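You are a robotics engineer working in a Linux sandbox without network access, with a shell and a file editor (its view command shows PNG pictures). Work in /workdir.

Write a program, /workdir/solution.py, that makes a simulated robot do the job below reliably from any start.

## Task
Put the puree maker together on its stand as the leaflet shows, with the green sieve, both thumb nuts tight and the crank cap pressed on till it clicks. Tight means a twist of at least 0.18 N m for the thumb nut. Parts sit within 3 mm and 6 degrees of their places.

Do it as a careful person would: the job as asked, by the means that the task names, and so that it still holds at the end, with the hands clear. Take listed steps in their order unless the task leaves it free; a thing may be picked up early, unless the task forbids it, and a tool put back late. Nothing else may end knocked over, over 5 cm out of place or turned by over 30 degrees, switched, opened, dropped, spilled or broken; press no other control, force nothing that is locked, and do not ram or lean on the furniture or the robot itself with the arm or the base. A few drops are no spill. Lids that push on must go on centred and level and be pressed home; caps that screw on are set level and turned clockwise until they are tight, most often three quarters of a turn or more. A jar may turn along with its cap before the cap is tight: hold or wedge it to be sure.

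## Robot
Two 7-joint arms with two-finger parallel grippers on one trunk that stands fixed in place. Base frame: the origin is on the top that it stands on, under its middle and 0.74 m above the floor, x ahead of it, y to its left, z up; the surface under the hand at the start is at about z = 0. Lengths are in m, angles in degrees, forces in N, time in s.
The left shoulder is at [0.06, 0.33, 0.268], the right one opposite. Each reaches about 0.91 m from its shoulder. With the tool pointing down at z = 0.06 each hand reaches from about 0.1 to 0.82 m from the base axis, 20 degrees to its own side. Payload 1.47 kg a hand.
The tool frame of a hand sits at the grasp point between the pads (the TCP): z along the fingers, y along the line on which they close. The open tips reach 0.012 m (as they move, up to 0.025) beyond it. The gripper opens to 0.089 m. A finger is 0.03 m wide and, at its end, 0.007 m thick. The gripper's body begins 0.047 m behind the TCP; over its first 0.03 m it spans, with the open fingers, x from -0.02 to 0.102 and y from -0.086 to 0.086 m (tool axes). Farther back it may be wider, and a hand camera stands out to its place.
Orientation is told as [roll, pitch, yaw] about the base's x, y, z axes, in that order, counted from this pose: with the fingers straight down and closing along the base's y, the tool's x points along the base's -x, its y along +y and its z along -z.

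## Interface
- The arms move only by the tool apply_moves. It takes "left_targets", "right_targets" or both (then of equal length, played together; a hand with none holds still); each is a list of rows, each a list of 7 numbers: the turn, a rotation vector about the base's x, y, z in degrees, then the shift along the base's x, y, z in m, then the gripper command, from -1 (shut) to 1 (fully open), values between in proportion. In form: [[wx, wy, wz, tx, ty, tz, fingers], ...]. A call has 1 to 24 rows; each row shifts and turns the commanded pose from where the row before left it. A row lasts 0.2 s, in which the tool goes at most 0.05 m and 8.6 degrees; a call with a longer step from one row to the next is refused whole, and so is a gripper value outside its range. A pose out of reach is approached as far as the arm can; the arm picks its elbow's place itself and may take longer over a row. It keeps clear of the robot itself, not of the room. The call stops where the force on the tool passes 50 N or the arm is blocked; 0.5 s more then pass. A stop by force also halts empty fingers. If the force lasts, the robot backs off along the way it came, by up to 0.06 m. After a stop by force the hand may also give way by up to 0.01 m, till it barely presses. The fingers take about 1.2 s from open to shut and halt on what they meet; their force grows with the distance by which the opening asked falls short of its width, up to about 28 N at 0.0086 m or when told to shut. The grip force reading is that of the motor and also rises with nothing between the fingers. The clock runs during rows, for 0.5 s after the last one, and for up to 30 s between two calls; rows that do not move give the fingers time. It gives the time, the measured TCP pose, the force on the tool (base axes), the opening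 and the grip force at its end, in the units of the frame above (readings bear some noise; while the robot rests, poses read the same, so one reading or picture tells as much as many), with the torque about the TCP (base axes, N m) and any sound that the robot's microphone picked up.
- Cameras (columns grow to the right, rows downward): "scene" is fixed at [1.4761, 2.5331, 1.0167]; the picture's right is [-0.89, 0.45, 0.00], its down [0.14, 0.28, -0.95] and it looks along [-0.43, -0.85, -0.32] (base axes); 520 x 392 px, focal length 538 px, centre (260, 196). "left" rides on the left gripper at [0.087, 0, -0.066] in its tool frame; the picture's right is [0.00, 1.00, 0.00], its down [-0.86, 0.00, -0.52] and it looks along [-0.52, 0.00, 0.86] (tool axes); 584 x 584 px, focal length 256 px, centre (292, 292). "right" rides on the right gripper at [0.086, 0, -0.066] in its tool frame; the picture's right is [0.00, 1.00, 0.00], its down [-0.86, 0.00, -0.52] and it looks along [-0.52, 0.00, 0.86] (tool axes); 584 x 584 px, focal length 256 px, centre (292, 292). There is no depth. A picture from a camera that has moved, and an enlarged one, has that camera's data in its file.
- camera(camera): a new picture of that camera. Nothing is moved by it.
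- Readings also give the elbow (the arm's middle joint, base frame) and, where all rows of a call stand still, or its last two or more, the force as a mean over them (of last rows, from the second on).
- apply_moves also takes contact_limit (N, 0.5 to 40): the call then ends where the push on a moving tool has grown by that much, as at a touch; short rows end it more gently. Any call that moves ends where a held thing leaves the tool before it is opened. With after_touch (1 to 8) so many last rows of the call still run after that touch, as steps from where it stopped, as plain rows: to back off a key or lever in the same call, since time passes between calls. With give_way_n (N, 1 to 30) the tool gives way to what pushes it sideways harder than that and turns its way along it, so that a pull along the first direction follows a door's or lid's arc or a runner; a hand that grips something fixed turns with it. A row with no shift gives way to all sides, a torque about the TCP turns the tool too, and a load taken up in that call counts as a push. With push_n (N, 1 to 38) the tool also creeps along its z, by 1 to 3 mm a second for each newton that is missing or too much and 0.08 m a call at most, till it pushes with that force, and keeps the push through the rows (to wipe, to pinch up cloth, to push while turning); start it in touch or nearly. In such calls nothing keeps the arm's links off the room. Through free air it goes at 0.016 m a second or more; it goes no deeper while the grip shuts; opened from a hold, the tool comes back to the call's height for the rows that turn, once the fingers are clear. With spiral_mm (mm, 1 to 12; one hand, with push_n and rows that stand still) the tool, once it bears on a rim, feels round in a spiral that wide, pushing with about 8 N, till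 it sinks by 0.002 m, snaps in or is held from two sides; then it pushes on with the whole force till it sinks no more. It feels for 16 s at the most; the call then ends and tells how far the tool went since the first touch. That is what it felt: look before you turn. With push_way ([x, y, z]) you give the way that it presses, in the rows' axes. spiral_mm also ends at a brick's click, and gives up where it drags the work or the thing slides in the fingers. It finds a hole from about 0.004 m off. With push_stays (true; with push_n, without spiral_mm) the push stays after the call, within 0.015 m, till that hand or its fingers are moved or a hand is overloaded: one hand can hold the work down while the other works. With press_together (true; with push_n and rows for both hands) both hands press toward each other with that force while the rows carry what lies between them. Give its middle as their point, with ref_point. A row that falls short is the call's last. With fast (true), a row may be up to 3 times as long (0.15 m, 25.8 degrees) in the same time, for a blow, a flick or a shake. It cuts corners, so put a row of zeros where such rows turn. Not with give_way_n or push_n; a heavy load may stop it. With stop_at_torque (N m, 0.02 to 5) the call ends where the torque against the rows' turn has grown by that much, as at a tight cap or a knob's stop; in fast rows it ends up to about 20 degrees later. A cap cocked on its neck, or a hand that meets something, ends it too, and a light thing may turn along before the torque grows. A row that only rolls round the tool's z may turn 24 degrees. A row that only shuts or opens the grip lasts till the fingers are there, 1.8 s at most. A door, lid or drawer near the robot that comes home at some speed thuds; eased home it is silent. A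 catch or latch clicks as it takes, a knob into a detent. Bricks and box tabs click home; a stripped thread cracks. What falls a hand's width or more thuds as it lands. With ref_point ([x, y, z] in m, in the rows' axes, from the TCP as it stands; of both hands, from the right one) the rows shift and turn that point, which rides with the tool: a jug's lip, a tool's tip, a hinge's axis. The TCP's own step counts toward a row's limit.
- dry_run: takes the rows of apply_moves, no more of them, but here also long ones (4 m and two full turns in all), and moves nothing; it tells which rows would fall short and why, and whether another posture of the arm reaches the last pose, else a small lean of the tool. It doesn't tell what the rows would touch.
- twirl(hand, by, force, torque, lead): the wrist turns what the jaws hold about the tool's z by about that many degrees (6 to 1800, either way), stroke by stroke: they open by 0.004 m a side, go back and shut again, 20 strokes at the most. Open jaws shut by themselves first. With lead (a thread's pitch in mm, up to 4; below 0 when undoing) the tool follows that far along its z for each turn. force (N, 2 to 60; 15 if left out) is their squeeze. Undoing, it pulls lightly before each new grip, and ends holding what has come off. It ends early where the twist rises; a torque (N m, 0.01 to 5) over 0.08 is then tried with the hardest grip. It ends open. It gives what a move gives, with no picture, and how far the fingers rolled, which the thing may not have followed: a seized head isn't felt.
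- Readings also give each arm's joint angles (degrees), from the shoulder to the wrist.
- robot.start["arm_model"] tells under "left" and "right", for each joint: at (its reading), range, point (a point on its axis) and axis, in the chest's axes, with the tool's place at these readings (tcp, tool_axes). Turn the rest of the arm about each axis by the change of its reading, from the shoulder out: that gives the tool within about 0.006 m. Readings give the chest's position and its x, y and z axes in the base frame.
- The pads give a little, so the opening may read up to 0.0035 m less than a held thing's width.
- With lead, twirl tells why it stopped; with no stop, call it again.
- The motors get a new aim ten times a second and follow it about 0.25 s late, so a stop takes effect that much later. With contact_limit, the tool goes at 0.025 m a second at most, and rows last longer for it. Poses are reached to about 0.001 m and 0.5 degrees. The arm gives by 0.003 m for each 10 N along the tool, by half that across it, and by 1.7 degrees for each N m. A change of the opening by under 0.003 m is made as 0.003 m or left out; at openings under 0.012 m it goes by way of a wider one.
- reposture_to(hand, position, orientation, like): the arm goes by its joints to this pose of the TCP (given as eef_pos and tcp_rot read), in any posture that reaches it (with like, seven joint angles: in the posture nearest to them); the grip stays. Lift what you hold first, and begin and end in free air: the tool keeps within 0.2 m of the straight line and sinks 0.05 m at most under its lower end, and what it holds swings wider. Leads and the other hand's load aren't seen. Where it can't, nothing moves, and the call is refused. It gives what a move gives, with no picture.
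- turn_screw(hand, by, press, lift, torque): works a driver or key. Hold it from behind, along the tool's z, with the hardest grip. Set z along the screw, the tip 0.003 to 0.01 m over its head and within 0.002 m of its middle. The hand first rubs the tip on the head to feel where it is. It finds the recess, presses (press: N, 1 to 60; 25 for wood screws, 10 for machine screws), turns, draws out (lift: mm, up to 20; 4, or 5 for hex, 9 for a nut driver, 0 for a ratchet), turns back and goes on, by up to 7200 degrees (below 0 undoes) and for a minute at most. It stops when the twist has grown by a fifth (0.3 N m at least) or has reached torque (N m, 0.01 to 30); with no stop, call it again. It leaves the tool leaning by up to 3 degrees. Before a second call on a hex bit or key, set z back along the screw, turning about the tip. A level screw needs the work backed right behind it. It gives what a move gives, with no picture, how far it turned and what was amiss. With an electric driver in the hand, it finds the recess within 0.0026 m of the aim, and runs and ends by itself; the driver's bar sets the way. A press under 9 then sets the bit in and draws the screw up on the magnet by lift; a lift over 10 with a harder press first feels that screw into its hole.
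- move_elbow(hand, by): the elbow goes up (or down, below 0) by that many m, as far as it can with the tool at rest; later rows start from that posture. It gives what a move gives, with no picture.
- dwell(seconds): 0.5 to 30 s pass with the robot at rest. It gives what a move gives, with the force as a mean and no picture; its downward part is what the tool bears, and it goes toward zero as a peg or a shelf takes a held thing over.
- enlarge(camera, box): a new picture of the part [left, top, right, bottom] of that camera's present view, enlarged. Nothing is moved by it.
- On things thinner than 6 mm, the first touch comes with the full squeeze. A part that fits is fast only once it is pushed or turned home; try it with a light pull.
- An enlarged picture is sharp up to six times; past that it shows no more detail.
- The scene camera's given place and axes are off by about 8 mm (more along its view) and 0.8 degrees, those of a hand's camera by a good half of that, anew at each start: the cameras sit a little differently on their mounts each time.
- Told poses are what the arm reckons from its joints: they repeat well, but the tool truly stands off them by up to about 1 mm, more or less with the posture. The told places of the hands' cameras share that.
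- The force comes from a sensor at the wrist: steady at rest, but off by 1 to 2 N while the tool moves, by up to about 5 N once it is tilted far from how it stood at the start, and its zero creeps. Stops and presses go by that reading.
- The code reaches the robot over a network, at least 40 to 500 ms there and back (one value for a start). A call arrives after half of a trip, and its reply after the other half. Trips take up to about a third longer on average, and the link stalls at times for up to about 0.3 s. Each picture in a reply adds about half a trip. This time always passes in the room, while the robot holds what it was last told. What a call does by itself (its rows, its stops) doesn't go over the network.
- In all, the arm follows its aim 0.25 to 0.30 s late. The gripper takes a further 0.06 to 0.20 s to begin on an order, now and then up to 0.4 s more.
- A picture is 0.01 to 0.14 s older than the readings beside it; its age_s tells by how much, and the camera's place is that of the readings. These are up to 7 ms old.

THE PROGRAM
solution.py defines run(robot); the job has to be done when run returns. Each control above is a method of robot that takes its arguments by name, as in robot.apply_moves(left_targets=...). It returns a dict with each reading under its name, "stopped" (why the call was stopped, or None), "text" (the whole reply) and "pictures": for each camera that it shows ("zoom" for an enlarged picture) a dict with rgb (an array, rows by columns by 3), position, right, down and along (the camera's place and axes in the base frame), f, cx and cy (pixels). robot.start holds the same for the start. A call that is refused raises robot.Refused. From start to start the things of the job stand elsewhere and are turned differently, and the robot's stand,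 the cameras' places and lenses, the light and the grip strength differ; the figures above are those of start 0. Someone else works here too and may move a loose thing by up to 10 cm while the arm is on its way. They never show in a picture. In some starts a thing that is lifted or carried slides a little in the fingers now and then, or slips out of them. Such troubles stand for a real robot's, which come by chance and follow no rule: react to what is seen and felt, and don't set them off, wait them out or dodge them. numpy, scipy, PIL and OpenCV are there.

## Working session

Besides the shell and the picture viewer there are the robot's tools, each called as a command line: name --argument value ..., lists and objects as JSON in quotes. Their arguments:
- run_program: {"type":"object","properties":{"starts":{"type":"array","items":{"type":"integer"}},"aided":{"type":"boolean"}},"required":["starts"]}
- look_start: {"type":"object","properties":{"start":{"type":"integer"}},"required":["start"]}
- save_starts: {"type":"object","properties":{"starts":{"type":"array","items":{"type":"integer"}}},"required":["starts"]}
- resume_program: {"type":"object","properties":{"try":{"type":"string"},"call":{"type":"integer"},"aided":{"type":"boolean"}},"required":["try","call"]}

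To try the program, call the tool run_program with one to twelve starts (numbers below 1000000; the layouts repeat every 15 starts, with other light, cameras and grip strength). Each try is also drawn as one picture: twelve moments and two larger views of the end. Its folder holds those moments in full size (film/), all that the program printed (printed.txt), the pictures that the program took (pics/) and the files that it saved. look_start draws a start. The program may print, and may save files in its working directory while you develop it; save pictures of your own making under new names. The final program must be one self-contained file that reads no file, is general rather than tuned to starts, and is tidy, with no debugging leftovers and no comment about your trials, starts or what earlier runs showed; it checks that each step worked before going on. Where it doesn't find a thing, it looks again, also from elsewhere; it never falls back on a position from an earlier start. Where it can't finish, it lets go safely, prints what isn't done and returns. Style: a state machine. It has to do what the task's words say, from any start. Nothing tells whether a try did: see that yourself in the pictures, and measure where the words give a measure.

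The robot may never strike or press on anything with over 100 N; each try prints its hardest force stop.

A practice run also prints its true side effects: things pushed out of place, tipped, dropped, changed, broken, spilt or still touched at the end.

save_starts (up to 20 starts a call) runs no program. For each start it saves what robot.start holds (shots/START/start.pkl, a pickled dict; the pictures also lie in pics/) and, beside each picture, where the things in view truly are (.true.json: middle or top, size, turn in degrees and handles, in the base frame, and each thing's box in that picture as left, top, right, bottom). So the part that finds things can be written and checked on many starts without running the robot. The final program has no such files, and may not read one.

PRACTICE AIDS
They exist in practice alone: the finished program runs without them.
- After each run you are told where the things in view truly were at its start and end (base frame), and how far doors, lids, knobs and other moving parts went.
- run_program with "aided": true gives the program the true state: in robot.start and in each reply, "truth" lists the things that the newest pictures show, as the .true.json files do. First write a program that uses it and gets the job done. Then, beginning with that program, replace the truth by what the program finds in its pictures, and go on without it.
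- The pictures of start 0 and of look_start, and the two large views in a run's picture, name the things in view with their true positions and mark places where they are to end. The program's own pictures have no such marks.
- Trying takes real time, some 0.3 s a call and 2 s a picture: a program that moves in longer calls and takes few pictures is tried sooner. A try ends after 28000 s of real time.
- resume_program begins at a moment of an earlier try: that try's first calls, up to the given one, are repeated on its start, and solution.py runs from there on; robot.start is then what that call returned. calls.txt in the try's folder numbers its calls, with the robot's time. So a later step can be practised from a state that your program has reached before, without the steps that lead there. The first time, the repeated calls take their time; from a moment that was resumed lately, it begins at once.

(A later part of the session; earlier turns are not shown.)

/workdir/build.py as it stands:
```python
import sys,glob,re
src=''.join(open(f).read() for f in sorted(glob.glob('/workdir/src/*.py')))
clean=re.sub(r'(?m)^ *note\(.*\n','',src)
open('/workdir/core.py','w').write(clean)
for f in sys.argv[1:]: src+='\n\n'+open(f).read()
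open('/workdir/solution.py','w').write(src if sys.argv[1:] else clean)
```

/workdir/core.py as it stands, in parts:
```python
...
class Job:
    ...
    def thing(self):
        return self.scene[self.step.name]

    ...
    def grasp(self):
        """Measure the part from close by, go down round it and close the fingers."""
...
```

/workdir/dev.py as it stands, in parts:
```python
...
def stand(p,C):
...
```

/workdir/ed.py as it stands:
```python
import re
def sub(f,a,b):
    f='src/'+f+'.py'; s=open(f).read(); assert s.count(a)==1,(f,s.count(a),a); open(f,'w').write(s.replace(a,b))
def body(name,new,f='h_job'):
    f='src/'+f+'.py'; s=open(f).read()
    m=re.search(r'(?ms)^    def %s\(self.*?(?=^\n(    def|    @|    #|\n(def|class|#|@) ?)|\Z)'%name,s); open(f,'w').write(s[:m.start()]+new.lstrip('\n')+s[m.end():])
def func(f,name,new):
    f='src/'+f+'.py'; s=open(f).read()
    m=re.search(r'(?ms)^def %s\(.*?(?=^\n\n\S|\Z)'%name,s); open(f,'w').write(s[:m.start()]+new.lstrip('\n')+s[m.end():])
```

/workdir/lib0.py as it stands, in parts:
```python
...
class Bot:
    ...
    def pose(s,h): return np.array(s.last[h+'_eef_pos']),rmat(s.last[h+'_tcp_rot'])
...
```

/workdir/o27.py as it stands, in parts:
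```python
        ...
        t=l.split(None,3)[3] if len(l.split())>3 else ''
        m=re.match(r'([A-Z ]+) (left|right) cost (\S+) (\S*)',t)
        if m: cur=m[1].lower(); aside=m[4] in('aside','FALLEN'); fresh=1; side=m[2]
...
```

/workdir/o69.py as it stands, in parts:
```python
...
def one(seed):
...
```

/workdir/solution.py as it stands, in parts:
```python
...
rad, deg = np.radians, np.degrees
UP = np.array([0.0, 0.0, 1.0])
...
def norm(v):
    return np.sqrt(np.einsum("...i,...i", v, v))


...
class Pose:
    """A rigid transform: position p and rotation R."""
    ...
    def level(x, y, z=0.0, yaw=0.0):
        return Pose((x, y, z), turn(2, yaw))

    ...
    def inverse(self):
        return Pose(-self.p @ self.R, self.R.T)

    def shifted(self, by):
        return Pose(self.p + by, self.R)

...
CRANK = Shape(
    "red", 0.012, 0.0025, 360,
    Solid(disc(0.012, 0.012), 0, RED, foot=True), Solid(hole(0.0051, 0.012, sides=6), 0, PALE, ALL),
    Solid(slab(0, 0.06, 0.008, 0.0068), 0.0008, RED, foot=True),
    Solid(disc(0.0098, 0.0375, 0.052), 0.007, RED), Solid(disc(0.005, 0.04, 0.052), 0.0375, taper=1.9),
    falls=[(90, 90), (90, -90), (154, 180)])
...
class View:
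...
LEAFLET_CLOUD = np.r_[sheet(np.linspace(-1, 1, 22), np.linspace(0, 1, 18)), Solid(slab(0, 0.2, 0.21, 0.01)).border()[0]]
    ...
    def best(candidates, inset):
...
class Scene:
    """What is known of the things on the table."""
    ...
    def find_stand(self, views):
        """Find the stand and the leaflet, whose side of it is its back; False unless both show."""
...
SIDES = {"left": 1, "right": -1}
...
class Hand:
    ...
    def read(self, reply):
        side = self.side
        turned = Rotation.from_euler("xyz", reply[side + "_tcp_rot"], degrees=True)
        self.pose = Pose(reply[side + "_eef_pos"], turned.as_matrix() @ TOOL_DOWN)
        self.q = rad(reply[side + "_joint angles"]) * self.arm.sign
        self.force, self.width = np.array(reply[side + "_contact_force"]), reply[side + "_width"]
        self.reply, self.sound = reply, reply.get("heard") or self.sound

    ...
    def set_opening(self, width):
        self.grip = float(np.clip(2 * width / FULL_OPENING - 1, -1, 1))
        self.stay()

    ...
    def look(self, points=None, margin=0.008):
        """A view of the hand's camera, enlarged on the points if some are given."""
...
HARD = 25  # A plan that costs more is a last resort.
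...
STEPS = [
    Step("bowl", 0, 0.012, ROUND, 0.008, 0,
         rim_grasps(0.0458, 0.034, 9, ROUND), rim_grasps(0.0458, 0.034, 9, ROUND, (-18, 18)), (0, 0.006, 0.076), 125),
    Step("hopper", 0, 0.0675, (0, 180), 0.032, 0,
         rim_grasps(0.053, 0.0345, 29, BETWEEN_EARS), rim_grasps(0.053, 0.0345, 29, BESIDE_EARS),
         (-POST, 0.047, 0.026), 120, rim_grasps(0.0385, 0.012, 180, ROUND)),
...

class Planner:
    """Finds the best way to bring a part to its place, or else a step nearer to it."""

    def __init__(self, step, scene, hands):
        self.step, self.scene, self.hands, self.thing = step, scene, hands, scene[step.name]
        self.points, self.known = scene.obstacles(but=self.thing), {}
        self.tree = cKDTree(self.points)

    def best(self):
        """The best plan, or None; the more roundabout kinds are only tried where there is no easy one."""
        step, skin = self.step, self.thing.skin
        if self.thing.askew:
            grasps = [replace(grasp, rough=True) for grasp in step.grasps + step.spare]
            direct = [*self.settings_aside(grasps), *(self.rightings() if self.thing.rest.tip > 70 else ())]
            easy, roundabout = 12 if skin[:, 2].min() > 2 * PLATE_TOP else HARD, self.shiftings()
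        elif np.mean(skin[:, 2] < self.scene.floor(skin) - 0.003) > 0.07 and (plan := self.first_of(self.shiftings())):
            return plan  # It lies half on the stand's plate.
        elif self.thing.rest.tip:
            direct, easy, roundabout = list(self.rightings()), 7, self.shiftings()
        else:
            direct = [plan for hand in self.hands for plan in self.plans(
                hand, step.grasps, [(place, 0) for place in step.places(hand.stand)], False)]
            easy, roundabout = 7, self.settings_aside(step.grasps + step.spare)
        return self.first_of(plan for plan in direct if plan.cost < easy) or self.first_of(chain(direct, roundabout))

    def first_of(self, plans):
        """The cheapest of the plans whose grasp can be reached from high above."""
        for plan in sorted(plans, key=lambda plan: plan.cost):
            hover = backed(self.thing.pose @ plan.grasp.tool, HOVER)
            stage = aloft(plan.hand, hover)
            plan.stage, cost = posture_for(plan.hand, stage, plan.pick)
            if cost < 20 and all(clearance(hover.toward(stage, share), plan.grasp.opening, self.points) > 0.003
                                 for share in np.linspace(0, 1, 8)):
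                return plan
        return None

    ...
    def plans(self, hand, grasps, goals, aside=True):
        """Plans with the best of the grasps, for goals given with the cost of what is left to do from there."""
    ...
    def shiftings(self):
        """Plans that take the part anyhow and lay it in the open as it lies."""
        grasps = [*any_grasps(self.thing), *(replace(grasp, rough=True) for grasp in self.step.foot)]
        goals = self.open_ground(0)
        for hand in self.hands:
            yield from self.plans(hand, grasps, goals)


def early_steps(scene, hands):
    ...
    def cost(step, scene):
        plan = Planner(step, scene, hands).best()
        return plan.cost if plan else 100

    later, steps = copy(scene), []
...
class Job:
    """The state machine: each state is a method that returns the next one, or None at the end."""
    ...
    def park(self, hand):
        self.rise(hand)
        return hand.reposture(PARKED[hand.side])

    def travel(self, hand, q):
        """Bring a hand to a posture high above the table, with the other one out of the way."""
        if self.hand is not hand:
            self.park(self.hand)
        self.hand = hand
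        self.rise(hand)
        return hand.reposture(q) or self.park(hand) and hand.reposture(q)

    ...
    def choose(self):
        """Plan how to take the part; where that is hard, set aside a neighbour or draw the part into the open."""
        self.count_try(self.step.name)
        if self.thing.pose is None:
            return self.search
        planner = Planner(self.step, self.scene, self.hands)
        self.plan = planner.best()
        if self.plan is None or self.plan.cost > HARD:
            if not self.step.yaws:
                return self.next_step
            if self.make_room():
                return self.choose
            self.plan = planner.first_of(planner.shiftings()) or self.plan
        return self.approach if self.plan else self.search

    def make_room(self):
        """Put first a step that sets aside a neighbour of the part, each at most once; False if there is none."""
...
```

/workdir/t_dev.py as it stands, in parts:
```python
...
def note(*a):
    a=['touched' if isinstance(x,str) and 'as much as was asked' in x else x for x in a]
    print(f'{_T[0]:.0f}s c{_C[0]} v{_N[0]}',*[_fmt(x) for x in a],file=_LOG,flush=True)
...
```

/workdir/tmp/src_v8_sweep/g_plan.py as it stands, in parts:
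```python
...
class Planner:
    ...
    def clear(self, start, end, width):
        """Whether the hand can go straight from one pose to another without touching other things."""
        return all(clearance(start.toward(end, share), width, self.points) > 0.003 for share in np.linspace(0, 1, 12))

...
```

```bash
cd /workdir && export OMP_NUM_THREADS=1 && python3 - <<'E'
from ed import *
sub('h_job','''        if self.plan is None or self.plan.cost > HARD:
            if not self.step.yaws:
                return self.next_step
            if self.make_room():
                return self.choose
            self.plan = planner.first_of(planner.shiftings()) or self.plan
''','''        if hard(self.plan):
            if self.step.yaws and self.make_room():
                return self.choose
            self.plan = planner.best_shifting() or self.plan
        if hard(self.plan) and not self.step.yaws:
            return self.next_step
''')
sub('g_plan','''        plan = Planner(step, scene, hands).best()
        return plan.cost if plan else 100
''','''        planner = Planner(step, scene, hands)
        if not hard(plan := planner.best()):
            return plan.cost
        plan = planner.best_shifting()
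        return HARD + plan.cost if plan else 100
''')
sub('g_plan','''(plan := self.first_of(self.shiftings()))''','''(plan := self.best_shifting())''')
sub('g_plan','''    def first_of(self, plans):''','''    def best_shifting(self):
        return self.first_of(self.shiftings())

    def first_of(self, plans):''')
sub('g_plan','''class Planner:''','''def hard(plan):
    return plan is None or plan.cost > HARD


class Planner:''')
E
python3 build.py; for s in 241 305 330 263 284 151; do python3 o69.py $s $((s+1)) & [ $(jobs -r | wc -l) -ge 2 ] && wait -n; done; wait
cat > t_tight.py <<'E'
# first lay nuts, cap and crank in tight spots by the plate, then do the whole job afresh
_cal=Job.calibrate; _next=Job.next_step; _free=Scene.free_spots; _aside=Planner.settings_aside
_ph={'on':None,'goal':{}}
def _spots(j,step,rng):
    sc=j.scene; th=sc[step.name]; keep=th.pose; st=sc.stand.pose; out=[]
    others=np.concatenate([t.cloud for t in sc.things if t.pose and t is not th and t is not sc.stand]+[sc.columns,sc.leaflet(LEAFLET_CLOUD)])[:,:2]
    for _ in range(400):
        if len(out)>=14: break
        x,y=rng.uniform(-.135,.135),rng.choice([-1,1])*rng.uniform(.03,.09)
        p=st@Pose.level(x,y,0,rng.uniform(0,6.28)); c=p(th.shape.cloud)
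        g=norm(np.maximum(0,abs(st.inverse()(c)[:,:2])-(.09,.04))).min()-.025
        if not .002<g<.009 or cKDTree(others).query(c[:,:2])[0].min()<.025: continue
        th.pose=p; plan=Planner(replace(step,yaws=()),sc,j.hands).best(); th.pose=keep
        pl=Planner(replace(step,yaws=()),sc,j.hands)
        goals=[(p.shifted(.011*UP)@Pose.level(0,0,0,a),0) for a in (rad(np.arange(0,360,45)) if th.shape is not CRANK else [0])]
        put=pl.first_of(q for h in j.hands for q in pl.plans(h,step.grasps+step.spare,goals))
        if put and put.cost<16: out.append((plan.cost if plan else 100,p,goals))
    return max(out,key=lambda o:o[0]) if out else None
def calibrate(j):
    nxt=_cal(j)
    if nxt==j.choose and _ph['on'] is None:
        _ph['on']=True; rng=np.random.default_rng(int(abs(j.hands[0].mount.p[0])*1e7)); todo=[]; keep={}
        for step in (STEPS[5],STEPS[6],STEPS[8]):
            th=j.scene[step.name]
            if th.pose and (o:=_spots(j,step,rng)):
                note('TIGHT',step.name,o[0],j.scene.stand.pose.inverse()(o[1].p)*1e3); _ph['goal'][step.name]=o[2]; todo.append(replace(step,yaws=())); keep[th]=th.pose; th.pose=o[1]
        for th,p in keep.items(): th.pose=p
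        j.todo=todo+[None]
    return nxt
def next_step(j):
    if _ph['on'] and j.todo[1] is None:
        _ph['on']=False; j.park(j.hand); j.todo=list(STEPS); j.scene=Scene(j.scene.feet); j.tries=0; j.plan=None; j.set_aside=[]
        for h in j.hands: h.shunned.clear()
        note('AFRESH'); return afresh
    return _next(j)
def afresh():
    j=_JOB[0]; j.views=[]
    for hand in j.hands:
        hand.set_opening(.089); hand.mount=Pose()
        j.views+=[hand.look() for way in (60,5,-50) if j.travel(hand,rad([way*SIDES[hand.side],-55,0,133,0,71,0]))]
    j.scene.find_stand(j.views); return j.calibrate
def settings_aside(pl,grasps):
    if _ph['on'] and pl.step.name in _ph['goal'] and _JOB[0].todo[-1] is None:
        return (q for h in pl.hands for q in pl.plans(h,grasps,_ph['goal'][pl.step.name]))
    return _aside(pl,grasps)
Job.calibrate=calibrate; Job.next_step=next_step; Planner.settings_aside=settings_aside
E
python3 build.py t_dev.py t_tight.py; python3 -c "import ast;ast.parse(open('solution.py').read())"
```

```text
241 [0.3, -0.19] 17.9 ['nut rough 18'] 18
305 [0.18, 0.0] 16.3 ['nut rough 7', 'cap aside 16', 'nut aside 6', 'crank aside 7'] 27
263 [0.18, 0.0] 22.3 ['nut aside 22', 'bar aside 6'] 11
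330 [0.23, 0.1] 7.6 ['nut rough 8', 'bar aside 6', 'nut aside 8'] 34
284 [0.31, 0.2] 9.0 ['crank rough 9', 'cap rough 9'] 43
151 [0.18, 0.0] 15.2 ['nut aside 15', 'crank aside 6', 'cap aside 11'] 33
```

```bash
cd /workdir && export OMP_NUM_THREADS=1 && python3 - <<'E'
from ed import *
sub('g_plan','''        if not hard(plan := planner.best()):
            return plan.cost
        plan = planner.best_shifting()
        return HARD + plan.cost if plan else 100
''','''        if hard(plan := planner.best()):
            plan = planner.best_shifting() or plan
        return plan.cost + HARD * plan.grasp.rough if plan else 100
''')
E
python3 build.py; python3 o69.py 241 242 & python3 o69.py 305 306; wait; python3 o69.py 0 15 > tmp/o69_real_new2.txt; diff <(sed 's/ [0-9]*$//' tmp/o69_real_new.txt) <(sed 's/ [0-9]*$//' tmp/o69_real_new2.txt); awk '{print $NF}' tmp/o69_real_new2.txt | xargs; python3 build.py t_dev.py t_tight.py
```

```text
241 [0.3, -0.19] 17.9 ['nut rough 18'] 23
305 [0.18, 0.0] 16.3 ['nut rough 7', 'cap aside 16', 'nut aside 6', 'crank aside 7'] 33
22 19 13 11 10 15 15 22 13 15 6 10 12 5 17
```

```bash
cd /workdir && export OMP_NUM_THREADS=1 && cat > o75.py <<'E'
from o69 import *
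_b=Planner.best; _s=Planner.best_shifting
def b(s): p=_b(s); 'second' in s.step.name and print('best',bool(s.step.yaws),s.thing.pose.p,p and (round(p.cost,1),p.grasp.rough,p.aside)); return p
def sh(s): p=_s(s); 'second' in s.step.name and print('  shift',p and round(p.cost,1)); return p
Planner.best=b; Planner.best_shifting=sh
print(one(241))
E
python3 o75.py
```

```text
best True [ 0.2812 -0.2791  0.    ] (np.float64(15.1), False, True)
best False [ 0.2795 -0.287   0.    ] None
  shift 3.6
best True [ 0.2795 -0.287   0.    ] None
  shift 17.9
best True [ 0.5  -0.28  0.  ] (np.float64(0.4), False, False)
(241, [0.3, -0.19], np.float64(17.9), ['nut rough 18'], 17)
```

run_program --starts '[225,226,227,228,229,230,231,232,233,234,237,238]' --aided true

```text
start 225: the program ran to its end; ended at 1388 s after 681 calls; force stops 1, the hardest at 54 N; side effects: none; picture: runs/039_start225/film.png
truly, at the start (base frame, m): puree bowl middle [0.314, 0.38, 0.026], turned -173.0 degrees; puree hopper middle [0.495, 0.289, 0.025], turned -141.0 degrees; fine sieve middle [0.417, 0.519, 0.009], turned -38.0 degrees; puree paddle middle [0.209, 0.256, 0.044], turned 144.0 degrees; bridge bar middle [0.275, -0.131, 0.008], turned -47.0 degrees; puree crank middle [0.057, 0.093, 0.02], turned 144.0 degrees; thumb nut middle [0.299, 0.061, 0.009], turned -39.0 degrees; thumb nut middle [0.175, 0.152, 0.009], turned -40.0 degrees; leaflet middle [0.555, -0.036, 0.133], turned -141.0 degrees
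truly, at the end (base frame, m): puree bowl middle [0.309, 0.195, 0.038], turned 142.0 degrees; puree hopper middle [0.308, 0.195, 0.093], turned -135.0 degrees; fine sieve middle [0.308, 0.194, 0.08], turned -100.0 degrees; puree paddle middle [0.305, 0.194, 0.118], turned -134.0 degrees; bridge bar middle [0.307, 0.194, 0.126], turned 45.0 degrees; puree crank middle [0.282, 0.2, 0.156], turned 166.0 degrees; thumb nut middle [0.368, 0.255, 0.134], turned 3.0 degrees; crank cap middle [0.308, 0.194, 0.16], turned -56.0 degrees
The hopper slipped out of the fingers.
The second thumb nut slipped out of the fingers.
The puree maker is assembled.

start 226: the program ran to its end; ended at 1406 s after 721 calls; force stops 0; side effects: none; picture: runs/039_start226/film.png
truly, at the start (base frame, m): puree bowl middle [0.104, -0.128, 0.026], turned 87.0 degrees; puree hopper middle [0.287, -0.029, 0.025], turned -115.0 degrees; fine sieve middle [0.223, -0.292, 0.009], turned 65.0 degrees; puree paddle middle [0.456, -0.222, 0.044], turned -158.0 degrees; bridge bar middle [0.459, -0.451, 0.008], turned -79.0 degrees; puree crank middle [0.539, -0.302, 0.02], turned -128.0 degrees; thumb nut middle [0.633, -0.351, 0.009], turned 162.0 degrees; thumb nut middle [0.445, -0.075, 0.009], turned -76.0 degrees; crank cap middle [0.395, -0.135, 0.01], turned 54.0 degrees; leaflet middle [0.503, 0.08, 0.133], turned -45.0 degrees
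truly, at the end (base frame, m): puree bowl middle [0.3, -0.186, 0.038], turned 42.0 degrees; puree hopper middle [0.3, -0.187, 0.093], turned -45.0 degrees; fine sieve middle [0.3, -0.188, 0.08], turned 110.0 degrees; puree paddle middle [0.299, -0.186, 0.118], turned -163.0 degrees; bridge bar middle [0.3, -0.188, 0.126], turned -45.0 degrees; puree crank middle [0.295, -0.214, 0.157], turned -102.0 degrees; thumb nut middle [0.361, -0.247, 0.134], turned -92.0 degrees; thumb nut middle [0.24, -0.127, 0.134], turned 15.0 degrees; crank cap middle [0.301, -0.188, 0.16], turned 21.0 degrees
The puree maker is assembled.

start 227: the program ran to its end; ended at 1545 s after 788 calls; force stops 0; side effects: none; picture: runs/039_start227/film.png
truly, at the start (base frame, m): puree bowl middle [0.337, 0.438, 0.026], turned -8.0 degrees; puree hopper middle [0.526, 0.31, 0.025], turned -124.0 degrees; fine sieve middle [0.473, 0.505, 0.009], turned -8.0 degrees; puree paddle middle [0.266, 0.02, 0.044], turned 32.0 degrees; bridge bar middle [0.093, 0.021, 0.008], turned -44.0 degrees; puree crank middle [0.159, 0.17, 0.02], turned -155.0 degrees; thumb nut middle [0.282, -0.165, 0.009], turned 80.0 degrees; thumb nut middle [0.353, 0.048, 0.009], turned 89.0 degrees; crank cap middle [0.398, 0.098, 0.01], turned 150.0 degrees; coarse sieve middle [0.661, 0.421, 0.009], turned -135.0 degrees; leaflet middle [0.628, 0.006, 0.133], turned -139.0 degrees
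truly, at the end (base frame, m): puree bowl middle [0.308, 0.194, 0.038], turned -23.0 degrees; puree hopper middle [0.307, 0.194, 0.093], turned -135.0 degrees; fine sieve middle [0.307, 0.194, 0.08], turned -52.0 degrees; puree paddle middle [0.308, 0.192, 0.118], turned -15.0 degrees; bridge bar middle [0.307, 0.195, 0.126], turned -135.0 degrees; puree crank middle [0.281, 0.201, 0.156], turned 165.0 degrees; thumb nut middle [0.368, 0.255, 0.134], turned 62.0 degrees; thumb nut middle [0.247, 0.134, 0.134], turned 50.0 degrees; crank cap middle [0.307, 0.195, 0.16], turned -56.0 degrees
The puree maker is assembled.

start 228: the program ran to its end; ended at 1191 s after 601 calls; force stops 0; side effects: none; picture: runs/039_start228/film.png
truly, at the start (base frame, m): puree bowl middle [0.196, 0.412, 0.026], turned -168.0 degrees; puree hopper middle [0.374, 0.412, 0.025], turned -89.0 degrees; fine sieve middle [0.08, 0.591, 0.009], turned -35.0 degrees; puree paddle middle [0.401, 0.241, 0.044], turned -13.0 degrees; bridge bar middle [0.052, 0.168, 0.008], turned 38.0 degrees; puree crank middle [0.277, -0.106, 0.02], turned 47.0 degrees; thumb nut middle [0.364, 0.164, 0.009], turned -13.0 degrees; thumb nut middle [0.274, 0.066, 0.009], turned 15.0 degrees; crank cap middle [0.136, 0.028, 0.01], turned -124.0 degrees; coarse sieve middle [0.32, 0.615, 0.009], turned -90.0 degrees; leaflet middle [0.589, 0.151, 0.133], turned -94.0 degrees; stoneware crock middle [0.6, -0.245, 0.043], turned -90.0 degrees
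truly, at the end (base frame, m): puree bowl middle [0.23, 0.204, 0.038], turned 117.0 degrees; puree hopper middle [0.23, 0.205, 0.093], turned -90.0 degrees; fine sieve middle [0.231, 0.205, 0.08], turned -110.0 degrees; puree paddle middle [0.233, 0.203, 0.118], turned 31.0 degrees; bridge bar middle [0.231, 0.204, 0.126], turned -90.0 degrees; puree crank middle [0.208, 0.191, 0.156], turned -149.0 degrees; thumb nut middle [0.23, 0.29, 0.134], turned 75.0 degrees; thumb nut middle [0.23, 0.12, 0.134], turned 67.0 degrees; crank cap middle [0.231, 0.204, 0.16], turned -55.0 degrees
The puree maker is assembled.

start 229: the program ran to its end; ended at 1986 s after 1088 calls; force stops 0; side effects: none; picture: runs/039_start229/film.png
truly, at the start (base frame, m): puree bowl middle [0.36, -0.065, 0.026], turned -165.0 degrees; puree hopper middle [0.238, 0.072, 0.025], turned -44.0 degrees; fine sieve middle [0.099, -0.165, 0.009], turned -111.0 degrees; puree paddle middle [0.435, -0.308, 0.044], turned 172.0 degrees; bridge bar middle [0.303, -0.456, 0.008], turned 157.0 degrees; puree crank middle [0.478, -0.434, 0.02], turned -26.0 degrees; thumb nut middle [0.177, -0.297, 0.009], turned -109.0 degrees; thumb nut middle [0.541, -0.199, 0.009], turned -16.0 degrees; crank cap middle [0.586, -0.225, 0.01], turned 162.0 degrees; leaflet middle [0.547, 0.043, 0.133], turned -49.0 degrees
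truly, at the end (base frame, m): puree bowl middle [0.3, -0.189, 0.038], turned 166.0 degrees; puree hopper middle [0.3, -0.188, 0.093], turned -45.0 degrees; fine sieve middle [0.301, -0.188, 0.08], turned -80.0 degrees; puree paddle middle [0.299, -0.186, 0.118], turned -164.0 degrees; bridge bar middle [0.301, -0.188, 0.126], turned 135.0 degrees; puree crank middle [0.478, -0.434, 0.02], turned -26.0 degrees; thumb nut middle [0.24, -0.127, 0.134], turned -131.0 degrees; crank cap middle [0.46, -0.2, 0.01], turned 107.0 degrees
The second thumb nut was not found.
Not done: second thumb nut, crank, crank cap.

start 230: the program ran to its end; ended at 1552 s after 746 calls; force stops 0; side effects: none; picture: runs/039_start230/film.png
truly, at the start (base frame, m): puree bowl middle [0.439, 0.361, 0.026], turned -140.0 degrees; puree hopper middle [0.543, 0.266, 0.025], turned -133.0 degrees; fine sieve middle [0.511, 0.506, 0.009], turned -92.0 degrees; puree paddle middle [0.244, 0.034, 0.044], turned -21.0 degrees; bridge bar middle [0.171, -0.088, 0.008], turned 142.0 degrees; puree crank middle [0.097, 0.141, 0.02], turned 90.0 degrees; thumb nut middle [0.314, 0.321, 0.009], turned 1.0 degrees; thumb nut middle [0.428, 0.185, 0.009], turned 124.0 degrees; crank cap middle [0.331, 0.095, 0.01], turned -166.0 degrees; leaflet middle [0.556, 0.007, 0.133], turned -135.0 degrees
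truly, at the end (base frame, m): puree bowl middle [0.309, 0.194, 0.038], turned 145.0 degrees; puree hopper middle [0.308, 0.194, 0.093], turned 45.0 degrees; fine sieve middle [0.308, 0.195, 0.08], turned -137.0 degrees; puree paddle middle [0.309, 0.194, 0.118], turned -14.0 degrees; bridge bar middle [0.308, 0.195, 0.126], turned -135.0 degrees; puree crank middle [0.282, 0.202, 0.156], turned 166.0 degrees; thumb nut middle [0.247, 0.134, 0.134], turned 136.0 degrees; thumb nut middle [0.368, 0.255, 0.134], turned 72.0 degrees; crank cap middle [0.308, 0.196, 0.16], turned 174.0 degrees
The crank cap slipped out of the fingers.
The bridge bar slipped out of the fingers.
The bridge bar slipped out of the fingers.
The first thumb nut slipped out of the fingers.
The puree maker is assembled.

start 231: the program ran to its end; ended at 2564 s after 1226 calls; force stops 0; side effects: none; picture: runs/039_start231/film.png
truly, at the start (base frame, m): puree bowl middle [0.395, -0.084, 0.026], turned -130.0 degrees; puree hopper middle [0.238, 0.05, 0.025], turned 146.0 degrees; fine sieve middle [0.004, -0.141, 0.009], turned 23.0 degrees; puree paddle middle [0.49, -0.166, 0.044], turned -110.0 degrees; bridge bar middle [0.354, -0.421, 0.008], turned 13.0 degrees; puree crank middle [0.627, -0.266, 0.02], turned -166.0 degrees; thumb nut middle [0.195, -0.234, 0.009], turned -29.0 degrees; thumb nut middle [0.483, -0.327, 0.009], turned 166.0 degrees; crank cap middle [0.52, -0.466, 0.01], turned -74.0 degrees; leaflet middle [0.535, 0.082, 0.133], turned -39.0 degrees
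truly, at the end (base frame, m): puree bowl middle [0.301, -0.187, 0.038], turned -151.0 degrees; puree hopper middle [0.301, -0.188, 0.093], turned 135.0 degrees; fine sieve middle [0.301, -0.188, 0.08], turned -71.0 degrees; puree paddle middle [0.299, -0.186, 0.118], turned -164.0 degrees; bridge bar middle [0.301, -0.188, 0.126], turned 135.0 degrees; puree crank middle [0.294, -0.214, 0.156], turned -104.0 degrees; thumb nut middle [0.361, -0.247, 0.134], turned -160.0 degrees; thumb nut middle [0.24, -0.127, 0.134], turned -160.0 degrees; crank cap middle [0.301, -0.188, 0.16], turned 176.0 degrees
The crank cap slipped out of the fingers.
The crank cap slipped out of the fingers.
The puree maker is assembled.

start 232: the program ran to its end; ended at 1532 s after 717 calls; force stops 0; side effects: none; picture: runs/039_start232/film.png
truly, at the start (base frame, m): puree bowl middle [0.018, -0.194, 0.026], turned -23.0 degrees; puree hopper middle [0.24, -0.024, 0.025], turned 57.0 degrees; fine sieve middle [0.105, 0.05, 0.009], turned 44.0 degrees; puree paddle middle [0.225, -0.414, 0.044], turned -24.0 degrees; bridge bar middle [0.59, -0.508, 0.008], turned -60.0 degrees; puree crank middle [0.302, -0.472, 0.02], turned -129.0 degrees; thumb nut middle [0.243, -0.267, 0.009], turned 132.0 degrees; thumb nut middle [0.373, -0.348, 0.009], turned -179.0 degrees; crank cap middle [0.426, -0.229, 0.01], turned 89.0 degrees; leaflet middle [0.609, -0.03, 0.133], turned -42.0 degrees
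truly, at the end (base frame, m): puree bowl middle [0.301, -0.188, 0.038], turned -70.0 degrees; puree hopper middle [0.301, -0.188, 0.093], turned 135.0 degrees; fine sieve middle [0.301, -0.188, 0.08], turned 59.0 degrees; puree paddle middle [0.303, -0.188, 0.118], turned 76.0 degrees; bridge bar middle [0.301, -0.188, 0.126], turned -45.0 degrees; puree crank middle [0.294, -0.214, 0.157], turned -104.0 degrees; thumb nut middle [0.24, -0.127, 0.134], turned 123.0 degrees; thumb nut middle [0.361, -0.248, 0.134], turned 92.0 degrees; crank cap middle [0.301, -0.188, 0.16], turned -106.0 degrees
The puree maker is assembled.

start 233: the program ran to its end; ended at 2517 s after 1193 calls; force stops 0; side effects: none; picture: runs/039_start233/film.png
truly, at the start (base frame, m): puree bowl middle [0.024, 0.21, 0.026], turned -93.0 degrees; puree hopper middle [0.258, 0.25, 0.025], turned 89.0 degrees; fine sieve middle [0.124, 0.48, 0.009], turned 11.0 degrees; puree paddle middle [0.241, -0.046, 0.044], turned -66.0 degrees; bridge bar middle [0.056, -0.205, 0.008], turned 5.0 degrees; puree crank middle [0.241, -0.193, 0.02], turned -92.0 degrees; thumb nut middle [0.147, -0.101, 0.009], turned -28.0 degrees; thumb nut middle [0.362, 0.055, 0.009], turned -121.0 degrees; crank cap middle [0.329, -0.189, 0.01], turned 99.0 degrees; stoneware crock middle [0.55, -0.345, 0.043], turned -90.0 degrees; coarse sieve middle [0.27, 0.515, 0.009], turned -90.0 degrees
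truly, at the end (base frame, m): puree bowl middle [0.18, 0.105, 0.038], turned 14.0 degrees; puree hopper middle [0.181, 0.105, 0.093], turned 90.0 degrees; fine sieve middle [0.18, 0.104, 0.08], turned -64.0 degrees; puree paddle middle [0.179, 0.103, 0.118], turned -89.0 degrees; bridge bar middle [0.18, 0.104, 0.126], turned 90.0 degrees; puree crank middle [0.158, 0.09, 0.156], turned -149.0 degrees; thumb nut middle [0.18, 0.19, 0.134], turned -25.0 degrees; thumb nut middle [0.18, 0.02, 0.134], turned 7.0 degrees; crank cap middle [0.248, 0.237, 0.01], turned 121.0 degrees
The first thumb nut slipped out of the fingers.
The second thumb nut slipped out of the fingers.
Too many tries at the crank cap.
Not done: crank cap.

start 234: the program ran to its end; ended at 1607 s after 846 calls; force stops 0; side effects: none; picture: runs/039_start234/film.png
truly, at the start (base frame, m): puree bowl middle [0.271, 0.357, 0.026], turned -111.0 degrees; puree hopper middle [0.52, 0.219, 0.025], turned -134.0 degrees; fine sieve middle [0.43, 0.538, 0.009], turned 97.0 degrees; puree paddle middle [0.206, -0.066, 0.044], turned -91.0 degrees; bridge bar middle [0.342, -0.072, 0.008], turned 58.0 degrees; puree crank middle [0.177, 0.228, 0.02], turned 57.0 degrees; thumb nut middle [0.15, 0.129, 0.009], turned -106.0 degrees; thumb nut middle [0.371, 0.105, 0.009], turned 117.0 degrees; leaflet middle [0.595, -0.032, 0.133], turned -134.0 degrees; coarse sieve middle [0.661, 0.421, 0.009], turned -135.0 degrees
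truly, at the end (base frame, m): puree bowl middle [0.308, 0.194, 0.038], turned -156.0 degrees; puree hopper middle [0.307, 0.195, 0.093], turned 45.0 degrees; fine sieve middle [0.308, 0.195, 0.08], turned 30.0 degrees; puree paddle middle [0.309, 0.194, 0.118], turned -14.0 degrees; bridge bar middle [0.308, 0.195, 0.126], turned 45.0 degrees; puree crank middle [0.283, 0.202, 0.156], turned 166.0 degrees; thumb nut middle [0.247, 0.134, 0.134], turned 109.0 degrees; thumb nut middle [0.368, 0.255, 0.134], turned 48.0 degrees; crank cap middle [0.308, 0.196, 0.16], turned 17.0 degrees
The puree maker is assembled.

start 237: the program ran to its end; ended at 1799 s after 812 calls; force stops 0; side effects: none; picture: runs/039_start237/film.png
truly, at the start (base frame, m): puree bowl middle [0.171, -0.224, 0.026], turned -139.0 degrees; puree hopper middle [0.277, -0.023, 0.025], turned 75.0 degrees; fine sieve middle [0.091, -0.11, 0.009], turned -56.0 degrees; puree paddle middle [0.488, -0.23, 0.044], turned 4.0 degrees; bridge bar middle [0.382, -0.445, 0.008], turned 128.0 degrees; puree crank middle [0.597, -0.309, 0.02], turned 166.0 degrees; thumb nut middle [0.415, -0.159, 0.009], turned -42.0 degrees; thumb nut middle [0.311, -0.312, 0.009], turned 122.0 degrees; crank cap middle [0.697, -0.269, 0.01], turned 32.0 degrees; leaflet middle [0.569, 0.013, 0.133], turned -44.0 degrees
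truly, at the end (base frame, m): puree bowl middle [0.3, -0.187, 0.038], turned -121.0 degrees; puree hopper middle [0.3, -0.188, 0.093], turned 135.0 degrees; fine sieve middle [0.301, -0.188, 0.08], turned -116.0 degrees; puree paddle middle [0.303, -0.188, 0.118], turned 74.0 degrees; bridge bar middle [0.301, -0.188, 0.126], turned 135.0 degrees; puree crank middle [0.294, -0.214, 0.156], turned -106.0 degrees; thumb nut middle [0.24, -0.127, 0.134], turned -177.0 degrees; thumb nut middle [0.361, -0.248, 0.134], turned 113.0 degrees; crank cap middle [0.301, -0.188, 0.16], turned 70.0 degrees
The puree maker is assembled.

start 238: the program ran to its end; ended at 1045 s after 585 calls; force stops 0; side effects: none; picture: runs/039_start238/film.png
truly, at the start (base frame, m): puree bowl middle [0.093, 0.167, 0.026], turned 174.0 degrees; puree hopper middle [0.353, 0.301, 0.025], turned -87.0 degrees; fine sieve middle [0.213, 0.404, 0.009], turned 91.0 degrees; puree paddle middle [0.312, -0.139, 0.044], turned 149.0 degrees; bridge bar middle [0.179, -0.118, 0.008], turned 80.0 degrees; puree crank middle [0.396, 0.124, 0.02], turned -33.0 degrees; thumb nut middle [0.077, -0.087, 0.009], turned -70.0 degrees; thumb nut middle [0.46, -0.139, 0.009], turned -78.0 degrees; crank cap middle [0.394, -0.303, 0.01], turned 91.0 degrees; coarse sieve middle [0.32, 0.515, 0.009], turned -90.0 degrees; leaflet middle [0.572, 0.185, 0.133], turned -89.0 degrees
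truly, at the end (base frame, m): puree bowl middle [0.23, 0.105, 0.038], turned -34.0 degrees; puree hopper middle [0.23, 0.105, 0.093], turned -90.0 degrees; fine sieve middle [0.23, 0.104, 0.08], turned 76.0 degrees; puree paddle middle [0.23, 0.106, 0.118], turned 151.0 degrees; bridge bar middle [0.23, 0.105, 0.126], turned 90.0 degrees; puree crank middle [0.396, 0.124, 0.02], turned -33.0 degrees; thumb nut middle [0.164, 0.232, 0.009], turned -58.0 degrees; thumb nut middle [0.23, 0.19, 0.134], turned -43.0 degrees; crank cap middle [0.42, -0.221, 0.01], turned 140.0 degrees
Too many tries at the second thumb nut.
Not done: second thumb nut, crank, crank cap.
```

```bash
cd /workdir; cat lg.sh; for s in 225 226 227 228 229 230 231 232 233 234 237 238; do echo == $s; grep -E "TIGHT|AFRESH" runs/039_start$s/log.txt | cut -c1-90; awk '/AFRESH/{f=1} f' runs/039_start$s/log.txt | grep -E " (left|right) cost" | sed -E 's/^[0-9]+s c[0-9]+ v[0-9]+ //; s/\[.*//; s/THUMB //; s/ cost//; s/(left|right)//' | tr -s ' ' | tr '\n' ';' | cut -c1-700; echo; done
```

```text
#!/bin/bash
# lg.sh run [from-pattern]
f=runs/${1/_/_start}/log.txt
sed -n "/${2:-cal right}/,\$p" $f | sed 's/stopped in row [0-9]* (\w* hand)://; s/; the commanded pose is now the measured one//; s/(1 is at the shoulder)//; s/it sank and bears again, or is held from two sides/sank/; s/ tool went since the first touch//' | awk '/\* dry/{n++; if(n>2) next} !/\* dry/{n=0} {print}' | cut -c1-${3:-210}
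== 225
68s c43 v14 TIGHT first thumb nut 11.8 [-18.4 81.1 0.00]
68s c43 v14 TIGHT second thumb nut 100 [-133.2 -34.5 0.00]
68s c43 v14 TIGHT crank cap 100 [-60.4 -83.4 0.00]
231s c151 v34 AFRESH
PADDLE 6.0 aside 13 ;PADDLE 6.0 aside 13 ;PADDLE 7.2 aside 24 ;SECOND NUT 11.9 aside 0 ;SECOND NUT 12.8 aside 0 ;SECOND NUT 12.0 aside 24 ;CRANK CAP 12.6 aside 0 ;BOWL 0.21 0 ;HOPPER 0.42 0 ;HOPPER 0.41 0 ;GREEN SIEVE 1.6 0 ;PADDLE 0.40 0 ;BRIDGE BAR 0.62 0 ;BRIDGE BAR 0.56 0 ;BRIDGE BAR 0.56 0 ;FIRST NUT 11.1 aside 24 ;FIRST NUT 0.50 0 ;SECOND NUT 0.43 0 ;SECOND NUT 0.35 0 ;CRANK 7.4 aside 13 ;CRANK 0.47 0 ;CRANK CAP 10.3 FALLEN 0.00 0.00 lean 30.0 0.02 ;CRANK CAP 0.43 0 ;

== 226
82s c44 v14 TIGHT first thumb nut 100 [-48.5 -85.3 0.00]
82s c44 v14 TIGHT second thumb nut 7.7 [132.6 -50.9 0.00]
82s c44 v14 TIGHT crank cap 15.7 [-0.54 82.4 0.00]
317s c277 v34 AFRESH
GREEN SIEVE 6.0 aside 13 ;GREEN SIEVE 6.7 aside 13 ;GREEN SIEVE 7.2 aside 24 ;FIRST NUT 13.8 aside 0 ;FIRST NUT 18.8 aside 0 ;SECOND NUT 8.8 aside 0 ;CRANK CAP 12.9 aside 0 ;CRANK CAP 13.2 aside 24 ;BOWL 0.22 0 ;HOPPER 0.68 0 ;GREEN SIEVE 1.5 0 ;PADDLE 0.29 0 ;BRIDGE BAR 0.41 0 ;FIRST NUT 0.19 0 ;SECOND NUT 0.23 0 ;CRANK 0.47 0 ;CRANK CAP 0.54 0 ;

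== 227
70s c43 v14 TIGHT first thumb nut 100 [-100.7 80.8 0.00]
70s c43 v14 TIGHT second thumb nut 100 [40.7 -84.6 0.00]
70s c43 v14 TIGHT crank cap 100 [-130.3 39.6 0.00]
212s c122 v32 AFRESH
FIRST NUT 10.7 aside 0 ;FIRST NUT 12.6 aside 0 ;FIRST NUT 18.1 aside 0 ;FIRST NUT 19.6 aside 0 ;FIRST NUT 5.3 FALLEN 0.00 0.00 lean 15.0 0.03 ;FIRST NUT 4.8 aside 0 ;FIRST NUT 4.9 aside 0 ;CRANK CAP 14.6 aside 24 ;CRANK CAP 16.1 aside 24 ;CRANK CAP 19.6 aside 24 ;CRANK CAP 21.1 aside 24 ;CRANK CAP 24.6 aside 24 ;CRANK CAP 5.0 FALLEN 0.00 0.00 lean 30.0 0.0230 ;CRANK CAP 9.3 aside 0 ;BOWL 0.34 0 ;HOPPER 0.35 0 ;GREEN SIEVE 2.3 0 ;PADDLE 0.43 0 ;BRIDGE BAR 4.7 aside 0 ;BRIDGE BAR 1.8 0 ;FIRST NUT 0.47 0 ;SECOND NUT 7.8 aside 24 ;SECOND NUT 0.40 0 ;CRANK 6.3 aside 0 ;CRANK 6.5 aside 0 ;CRANK 6.9 aside 13 ;CRANK 0.69 0 ;CRANK CAP 0.32 0 ;CRANK CAP 0.32 0 ;CRANK CAP 9.5 aside 24 ;CRANK CAP 0.43 0

== 228
64s c44 v14 TIGHT first thumb nut 13.9 [74.6 -81.6 0.00]
64s c44 v14 TIGHT second thumb nut 16.9 [-132.9 31.2 0.00]
64s c44 v14 TIGHT crank cap 13.7 [-43.0 82.2 0.00]
223s c129 v32 AFRESH
FIRST NUT 16.6 aside 24 ;FIRST NUT 15.1 aside 24 ;SECOND NUT 15.1 aside 13 ;SECOND NUT 16.0 aside 0 ;SECOND NUT 17.2 aside 0 ;BOWL 0.88 0 ;BOWL 0.27 0 ;HOPPER 0.42 0 ;GREEN SIEVE 4.1 0 ;PADDLE 0.36 0 ;BRIDGE BAR 9.3 aside 0 ;BRIDGE BAR 0.81 0 ;FIRST NUT 1.8 0 ;SECOND NUT 0.29 0 ;CRANK 1.1 0 ;CRANK CAP 10.6 aside 24 ;CRANK CAP 0.45 0 ;

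== 229
69s c43 v14 TIGHT first thumb nut 100 [-35.7 -83.7 0.00]
69s c43 v14 TIGHT second thumb nut 100 [-118.2 70.4 0.00]
69s c43 v14 TIGHT crank cap 100 [22.5 -82.4 0.00]
498s c263 v69 AFRESH
FIRST NUT 10.6 aside 0 ;FIRST NUT 10.9 aside 0 ;FIRST NUT 14.4 aside 24 ;FIRST NUT 14.3 aside 24 ;FIRST NUT 16.0 aside 24 ;FIRST NUT 16.4 aside 0 ;FIRST NUT 16.3 aside 13 ;FIRST NUT 16.3 aside 0 ;FIRST NUT 16.3 aside 0 ;FIRST NUT 16.5 aside 24 ;FIRST NUT 16.2 aside 13 ;FIRST NUT 17.7 aside 24 ;FIRST NUT 17.0 aside 13 ;FIRST NUT 19.1 aside 24 ;FIRST NUT 20.5 aside 13 ;FIRST NUT 21.3 aside 24 ;FIRST NUT 21.2 aside 13 ;FIRST NUT 19.9 aside 0 ;FIRST NUT 23.6 aside 13 ;FIRST NUT 19.7 aside 0 ;FIRST NUT 21.6 aside 24 ;FIRST NUT 22.5 aside 24 ;FIRST NUT 24.2 aside 13 ;FIRST NUT 24.9 aside 13 ;FIRST NUT 11.8 FALLEN 0.00 0.00 lean 15.0 0.03 ;FIRST NUT 6.3 aside 13 ;CRANK CAP 10.7 aside 0 ;BOWL 0.19 0

== 230
68s c43 v14 TIGHT first thumb nut 15.1 [65.3 -82.6 0.00]
68s c43 v14 TIGHT second thumb nut 100 [-124.8 -63.0 0.00]
68s c43 v14 TIGHT crank cap 100 [4.9 -83.7 0.00]
216s c125 v32 AFRESH
FIRST NUT 15.4 aside 24 ;FIRST NUT 6.5 FALLEN 0.00 0.00 lean 15.0 0.03 ;FIRST NUT 8.0 FALLEN 0.00 0.00 lean 15.0 0.03 ;FIRST NUT 4.8 aside 0 ;CRANK CAP 12.0 aside 0 ;CRANK CAP 4.5 aside 0 ;BOWL 0.42 0 ;HOPPER 2.3 0 ;GREEN SIEVE 1.7 0 ;PADDLE 0.28 0 ;BRIDGE BAR 0.50 0 ;BRIDGE BAR 0.49 0 ;BRIDGE BAR 0.37 0 ;FIRST NUT 0.37 0 ;FIRST NUT 0.42 0 ;FIRST NUT 1.1 FALLEN 90.0 0.00 lean 60.0 0.0275 ;FIRST NUT 0.31 0 ;SECOND NUT 8.4 aside 13 ;SECOND NUT 0.40 0 ;CRANK 3.2 0 ;CRANK 3.5 0 ;CRANK CAP 0.15 0 ;CRANK CAP 0.14 0 ;

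== 231
83s c44 v14 TIGHT first thumb nut 100 [-84.7 84.5 0.00]
83s c44 v14 TIGHT second thumb nut 100 [61.9 80.8 0.00]
83s c44 v14 TIGHT crank cap 17.9 [-54.4 -82.1 0.00]
922s c542 v79 AFRESH
CRANK CAP 10.2 aside 0 ;CRANK CAP 4.0 FALLEN 0.00 0.00 lean 15.0 0.0230 ;CRANK CAP 6.2 aside 13 ;CRANK CAP 12.3 FALLEN 90.0 90.0 lean 30.0 0.03 ;CRANK CAP 0.99 FALLEN 90.0 0.00 lean 30.0 0.0230 ;CRANK CAP 7.7 FALLEN 180.0 90.0 lean 30.0 0.0230 ;CRANK CAP 1.2 FALLEN 90.0 0.00 lean 60.0 0.0230 ;CRANK CAP 8.4 FALLEN 180.0 90.0 lean 60.0 0.0230 ;CRANK CAP 2.1 FALLEN 90.0 0.00 lean 30.0 0.0230 ;CRANK CAP 2.4 FALLEN 90.0 0.00 lean 30.0 0.0230 ;CRANK CAP 9.1 FALLEN 180.0 90.0 lean 60.0 0.0230 ;CRANK CAP 2.4 FALLEN 90.0 0.00 lean 30.0 0.0230 ;CRANK CAP 4.7 aside 0 ;BOWL 0.14 0 ;HOPPER 1.7 0 ;GREEN SIEVE 5.6 13 ;PADDLE 0.30 0 ;BRIDGE BAR 0.53 0 ;FIRST NUT 12.0 aside 24 ;FIRST NUT 0.38 0 ;SECOND NUT 8

== 232
72s c43 v14 TIGHT first thumb nut 100 [-48.3 -85.7 0.00]
72s c43 v14 TIGHT second thumb nut 100 [58.0 -85.6 0.00]
72s c43 v14 TIGHT crank cap 34.4 [-99.7 -78.5 0.00]
245s c137 v34 AFRESH
FIRST NUT 14.2 aside 13 ;SECOND NUT 21.6 aside 24 ;SECOND NUT 3.0 FALLEN 0.00 0.00 lean 0.00 0.03 ;SECOND NUT 5.4 FALLEN 0.00 0.00 lean 0.00 0.03 ;SECOND NUT 4.5 aside 0 ;CRANK CAP 13.1 aside 0 ;CRANK CAP 21.2 aside 0 ;CRANK CAP 21.4 aside 24 ;CRANK CAP 22.4 aside 24 ;CRANK CAP 3.6 FALLEN 0.00 0.00 lean 0.00 0.0230 ;CRANK CAP 4.7 aside 0 ;BOWL 2.7 0 ;BOWL 2.7 0 ;BOWL 0.27 0 ;BOWL 0.56 0 ;HOPPER 0.93 0 ;GREEN SIEVE 2.7 0 ;PADDLE 2.2 13 ;BRIDGE BAR 0.56 0 ;BRIDGE BAR 0.56 0 ;FIRST NUT 0.48 0 ;SECOND NUT 0.15 0 ;CRANK 0.45 0 ;CRANK CAP 0.39 0 ;

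== 233
68s c42 v14 TIGHT first thumb nut 100 [62.2 -84.0 0.00]
68s c42 v14 TIGHT second thumb nut 100 [-41.6 -86.2 0.00]
68s c42 v14 TIGHT crank cap 14.5 [-128.6 63.0 0.00]
400s c217 v49 AFRESH
FIRST NUT 15.8 aside 13 ;FIRST NUT 4.9 FALLEN 0.00 0.00 lean 15.0 0.03 ;FIRST NUT 4.7 aside 0 ;SECOND NUT 17.0 aside 13 ;SECOND NUT 16.6 aside 13 ;SECOND NUT 8.3 FALLEN 0.00 0.00 lean 15.0 0.03 ;SECOND NUT 13.1 aside 13 ;SECOND NUT 18.7 aside 13 ;SECOND NUT 17.4 aside 13 ;SECOND NUT 18.8 aside 13 ;SECOND NUT 24.2 aside 13 ;SECOND NUT 20.0 aside 24 ;SECOND NUT 21.8 aside 24 ;SECOND NUT 19.9 aside 24 ;SECOND NUT 23.4 aside 13 ;SECOND NUT 23.8 aside 13 ;SECOND NUT 7.8 FALLEN 0.00 0.00 lean 15.0 0.03 ;SECOND NUT 4.7 aside 0 ;SECOND NUT 4.7 aside 0 ;BOWL 3.4 0 ;HOPPER 0.76 0 ;GREEN SIEVE 7.2 13 ;PADDLE 0.30 0 ;BRIDGE BAR 8.6 aside 24 ;BRIDGE BAR 11.4 aside 24 ;BRIDGE BAR 11.3 aside 24 ;BRIDGE BAR

== 234
69s c43 v14 TIGHT first thumb nut 100 [-125.9 -59.3 0.00]
69s c43 v14 TIGHT second thumb nut 100 [6.9 -82.9 0.00]
69s c43 v14 TIGHT crank cap 16.5 [-72.4 81.5 0.00]
244s c198 v33 AFRESH
SECOND NUT 5.8 FALLEN 0.00 0.00 lean 0.00 0.03 ;SECOND NUT 5.8 FALLEN 0.00 0.00 lean 0.00 0.03 ;SECOND NUT 6.3 FALLEN 0.00 0.00 lean 15.0 0.03 ;SECOND NUT 6.0 aside 13 ;CRANK 6.3 aside 13 ;CRANK CAP 14.5 aside 24 ;CRANK CAP 16.0 aside 24 ;CRANK CAP 16.6 aside 24 ;CRANK CAP 16.2 aside 24 ;CRANK CAP 18.9 aside 24 ;CRANK CAP 21.1 aside 24 ;CRANK CAP 21.6 aside 24 ;CRANK CAP 20.6 aside 24 ;CRANK CAP 24.1 aside 24 ;CRANK CAP 11.8 FALLEN 0.00 0.00 lean 15.0 0.0230 ;CRANK CAP 4.6 aside 0 ;BOWL 0.27 0 ;HOPPER 1.1 0 ;HOPPER 2.7 0 ;GREEN SIEVE 1.6 0 ;PADDLE 0.44 0 ;BRIDGE BAR 0.44 0 ;FIRST NUT 8.8 aside 13 ;FIRST NUT 0.24 0 ;SECOND NUT 0.27 0 ;SECOND NUT 0.27 0 ;SECOND NUT 6.3 aside 13 ;SECOND NUT 0.2

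== 237
76s c43 v14 TIGHT first thumb nut 100 [-18.5 84.7 0.00]
76s c43 v14 TIGHT second thumb nut 100 [57.1 -85.7 0.00]
76s c43 v14 TIGHT crank cap 21.3 [-128.8 -60.1 0.00]
226s c122 v32 AFRESH
FIRST NUT 12.0 aside 24 ;FIRST NUT 16.7 aside 24 ;FIRST NUT 15.0 aside 13 ;FIRST NUT 14.0 aside 0 ;FIRST NUT 17.0 aside 24 ;FIRST NUT 13.7 aside 0 ;FIRST NUT 14.5 aside 0 ;FIRST NUT 22.1 aside 24 ;FIRST NUT 15.3 aside 13 ;FIRST NUT 14.2 aside 0 ;FIRST NUT 16.4 aside 13 ;FIRST NUT 18.4 aside 13 ;FIRST NUT 18.9 aside 13 ;FIRST NUT 16.3 aside 0 ;FIRST NUT 23.8 aside 24 ;FIRST NUT 19.4 aside 0 ;FIRST NUT 16.1 FALLEN 0.00 0.00 lean 30.0 0.03 ;FIRST NUT 16.2 FALLEN 0.00 0.00 lean 15.0 0.03 ;FIRST NUT 7.3 aside 0 ;SECOND NUT 9.7 aside 0 ;SECOND NUT 19.6 aside 24 ;SECOND NUT 11.6 aside 0 ;BOWL 0.17 0 ;HOPPER 0.58 0 ;GREEN SIEVE 4.4 13 ;PADDLE 0.41 0 ;BRIDGE BAR 0.45 0 ;FIRST NUT 0.31 0 ;SECOND NUT 0

== 238
73s c42 v14 TIGHT first thumb nut 100 [-128.0 -64.8 0.00]
73s c42 v14 TIGHT second thumb nut 13.6 [-33.0 84.2 0.00]
73s c42 v14 TIGHT crank cap 26.4 [60.4 -84.1 0.00]
260s c204 v33 AFRESH
FIRST NUT 13.8 aside 13 ;CRANK CAP 10.3 aside 0 ;BOWL 0.23 0 ;BOWL 0.61 0 ;BOWL 0.56 0 ;BOWL 1.2 0 ;HOPPER 0.47 0 ;GREEN SIEVE 6.9 13 ;PADDLE 0.35 0 ;BRIDGE BAR 0.40 0 ;FIRST NUT 0.40 0 ;
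```

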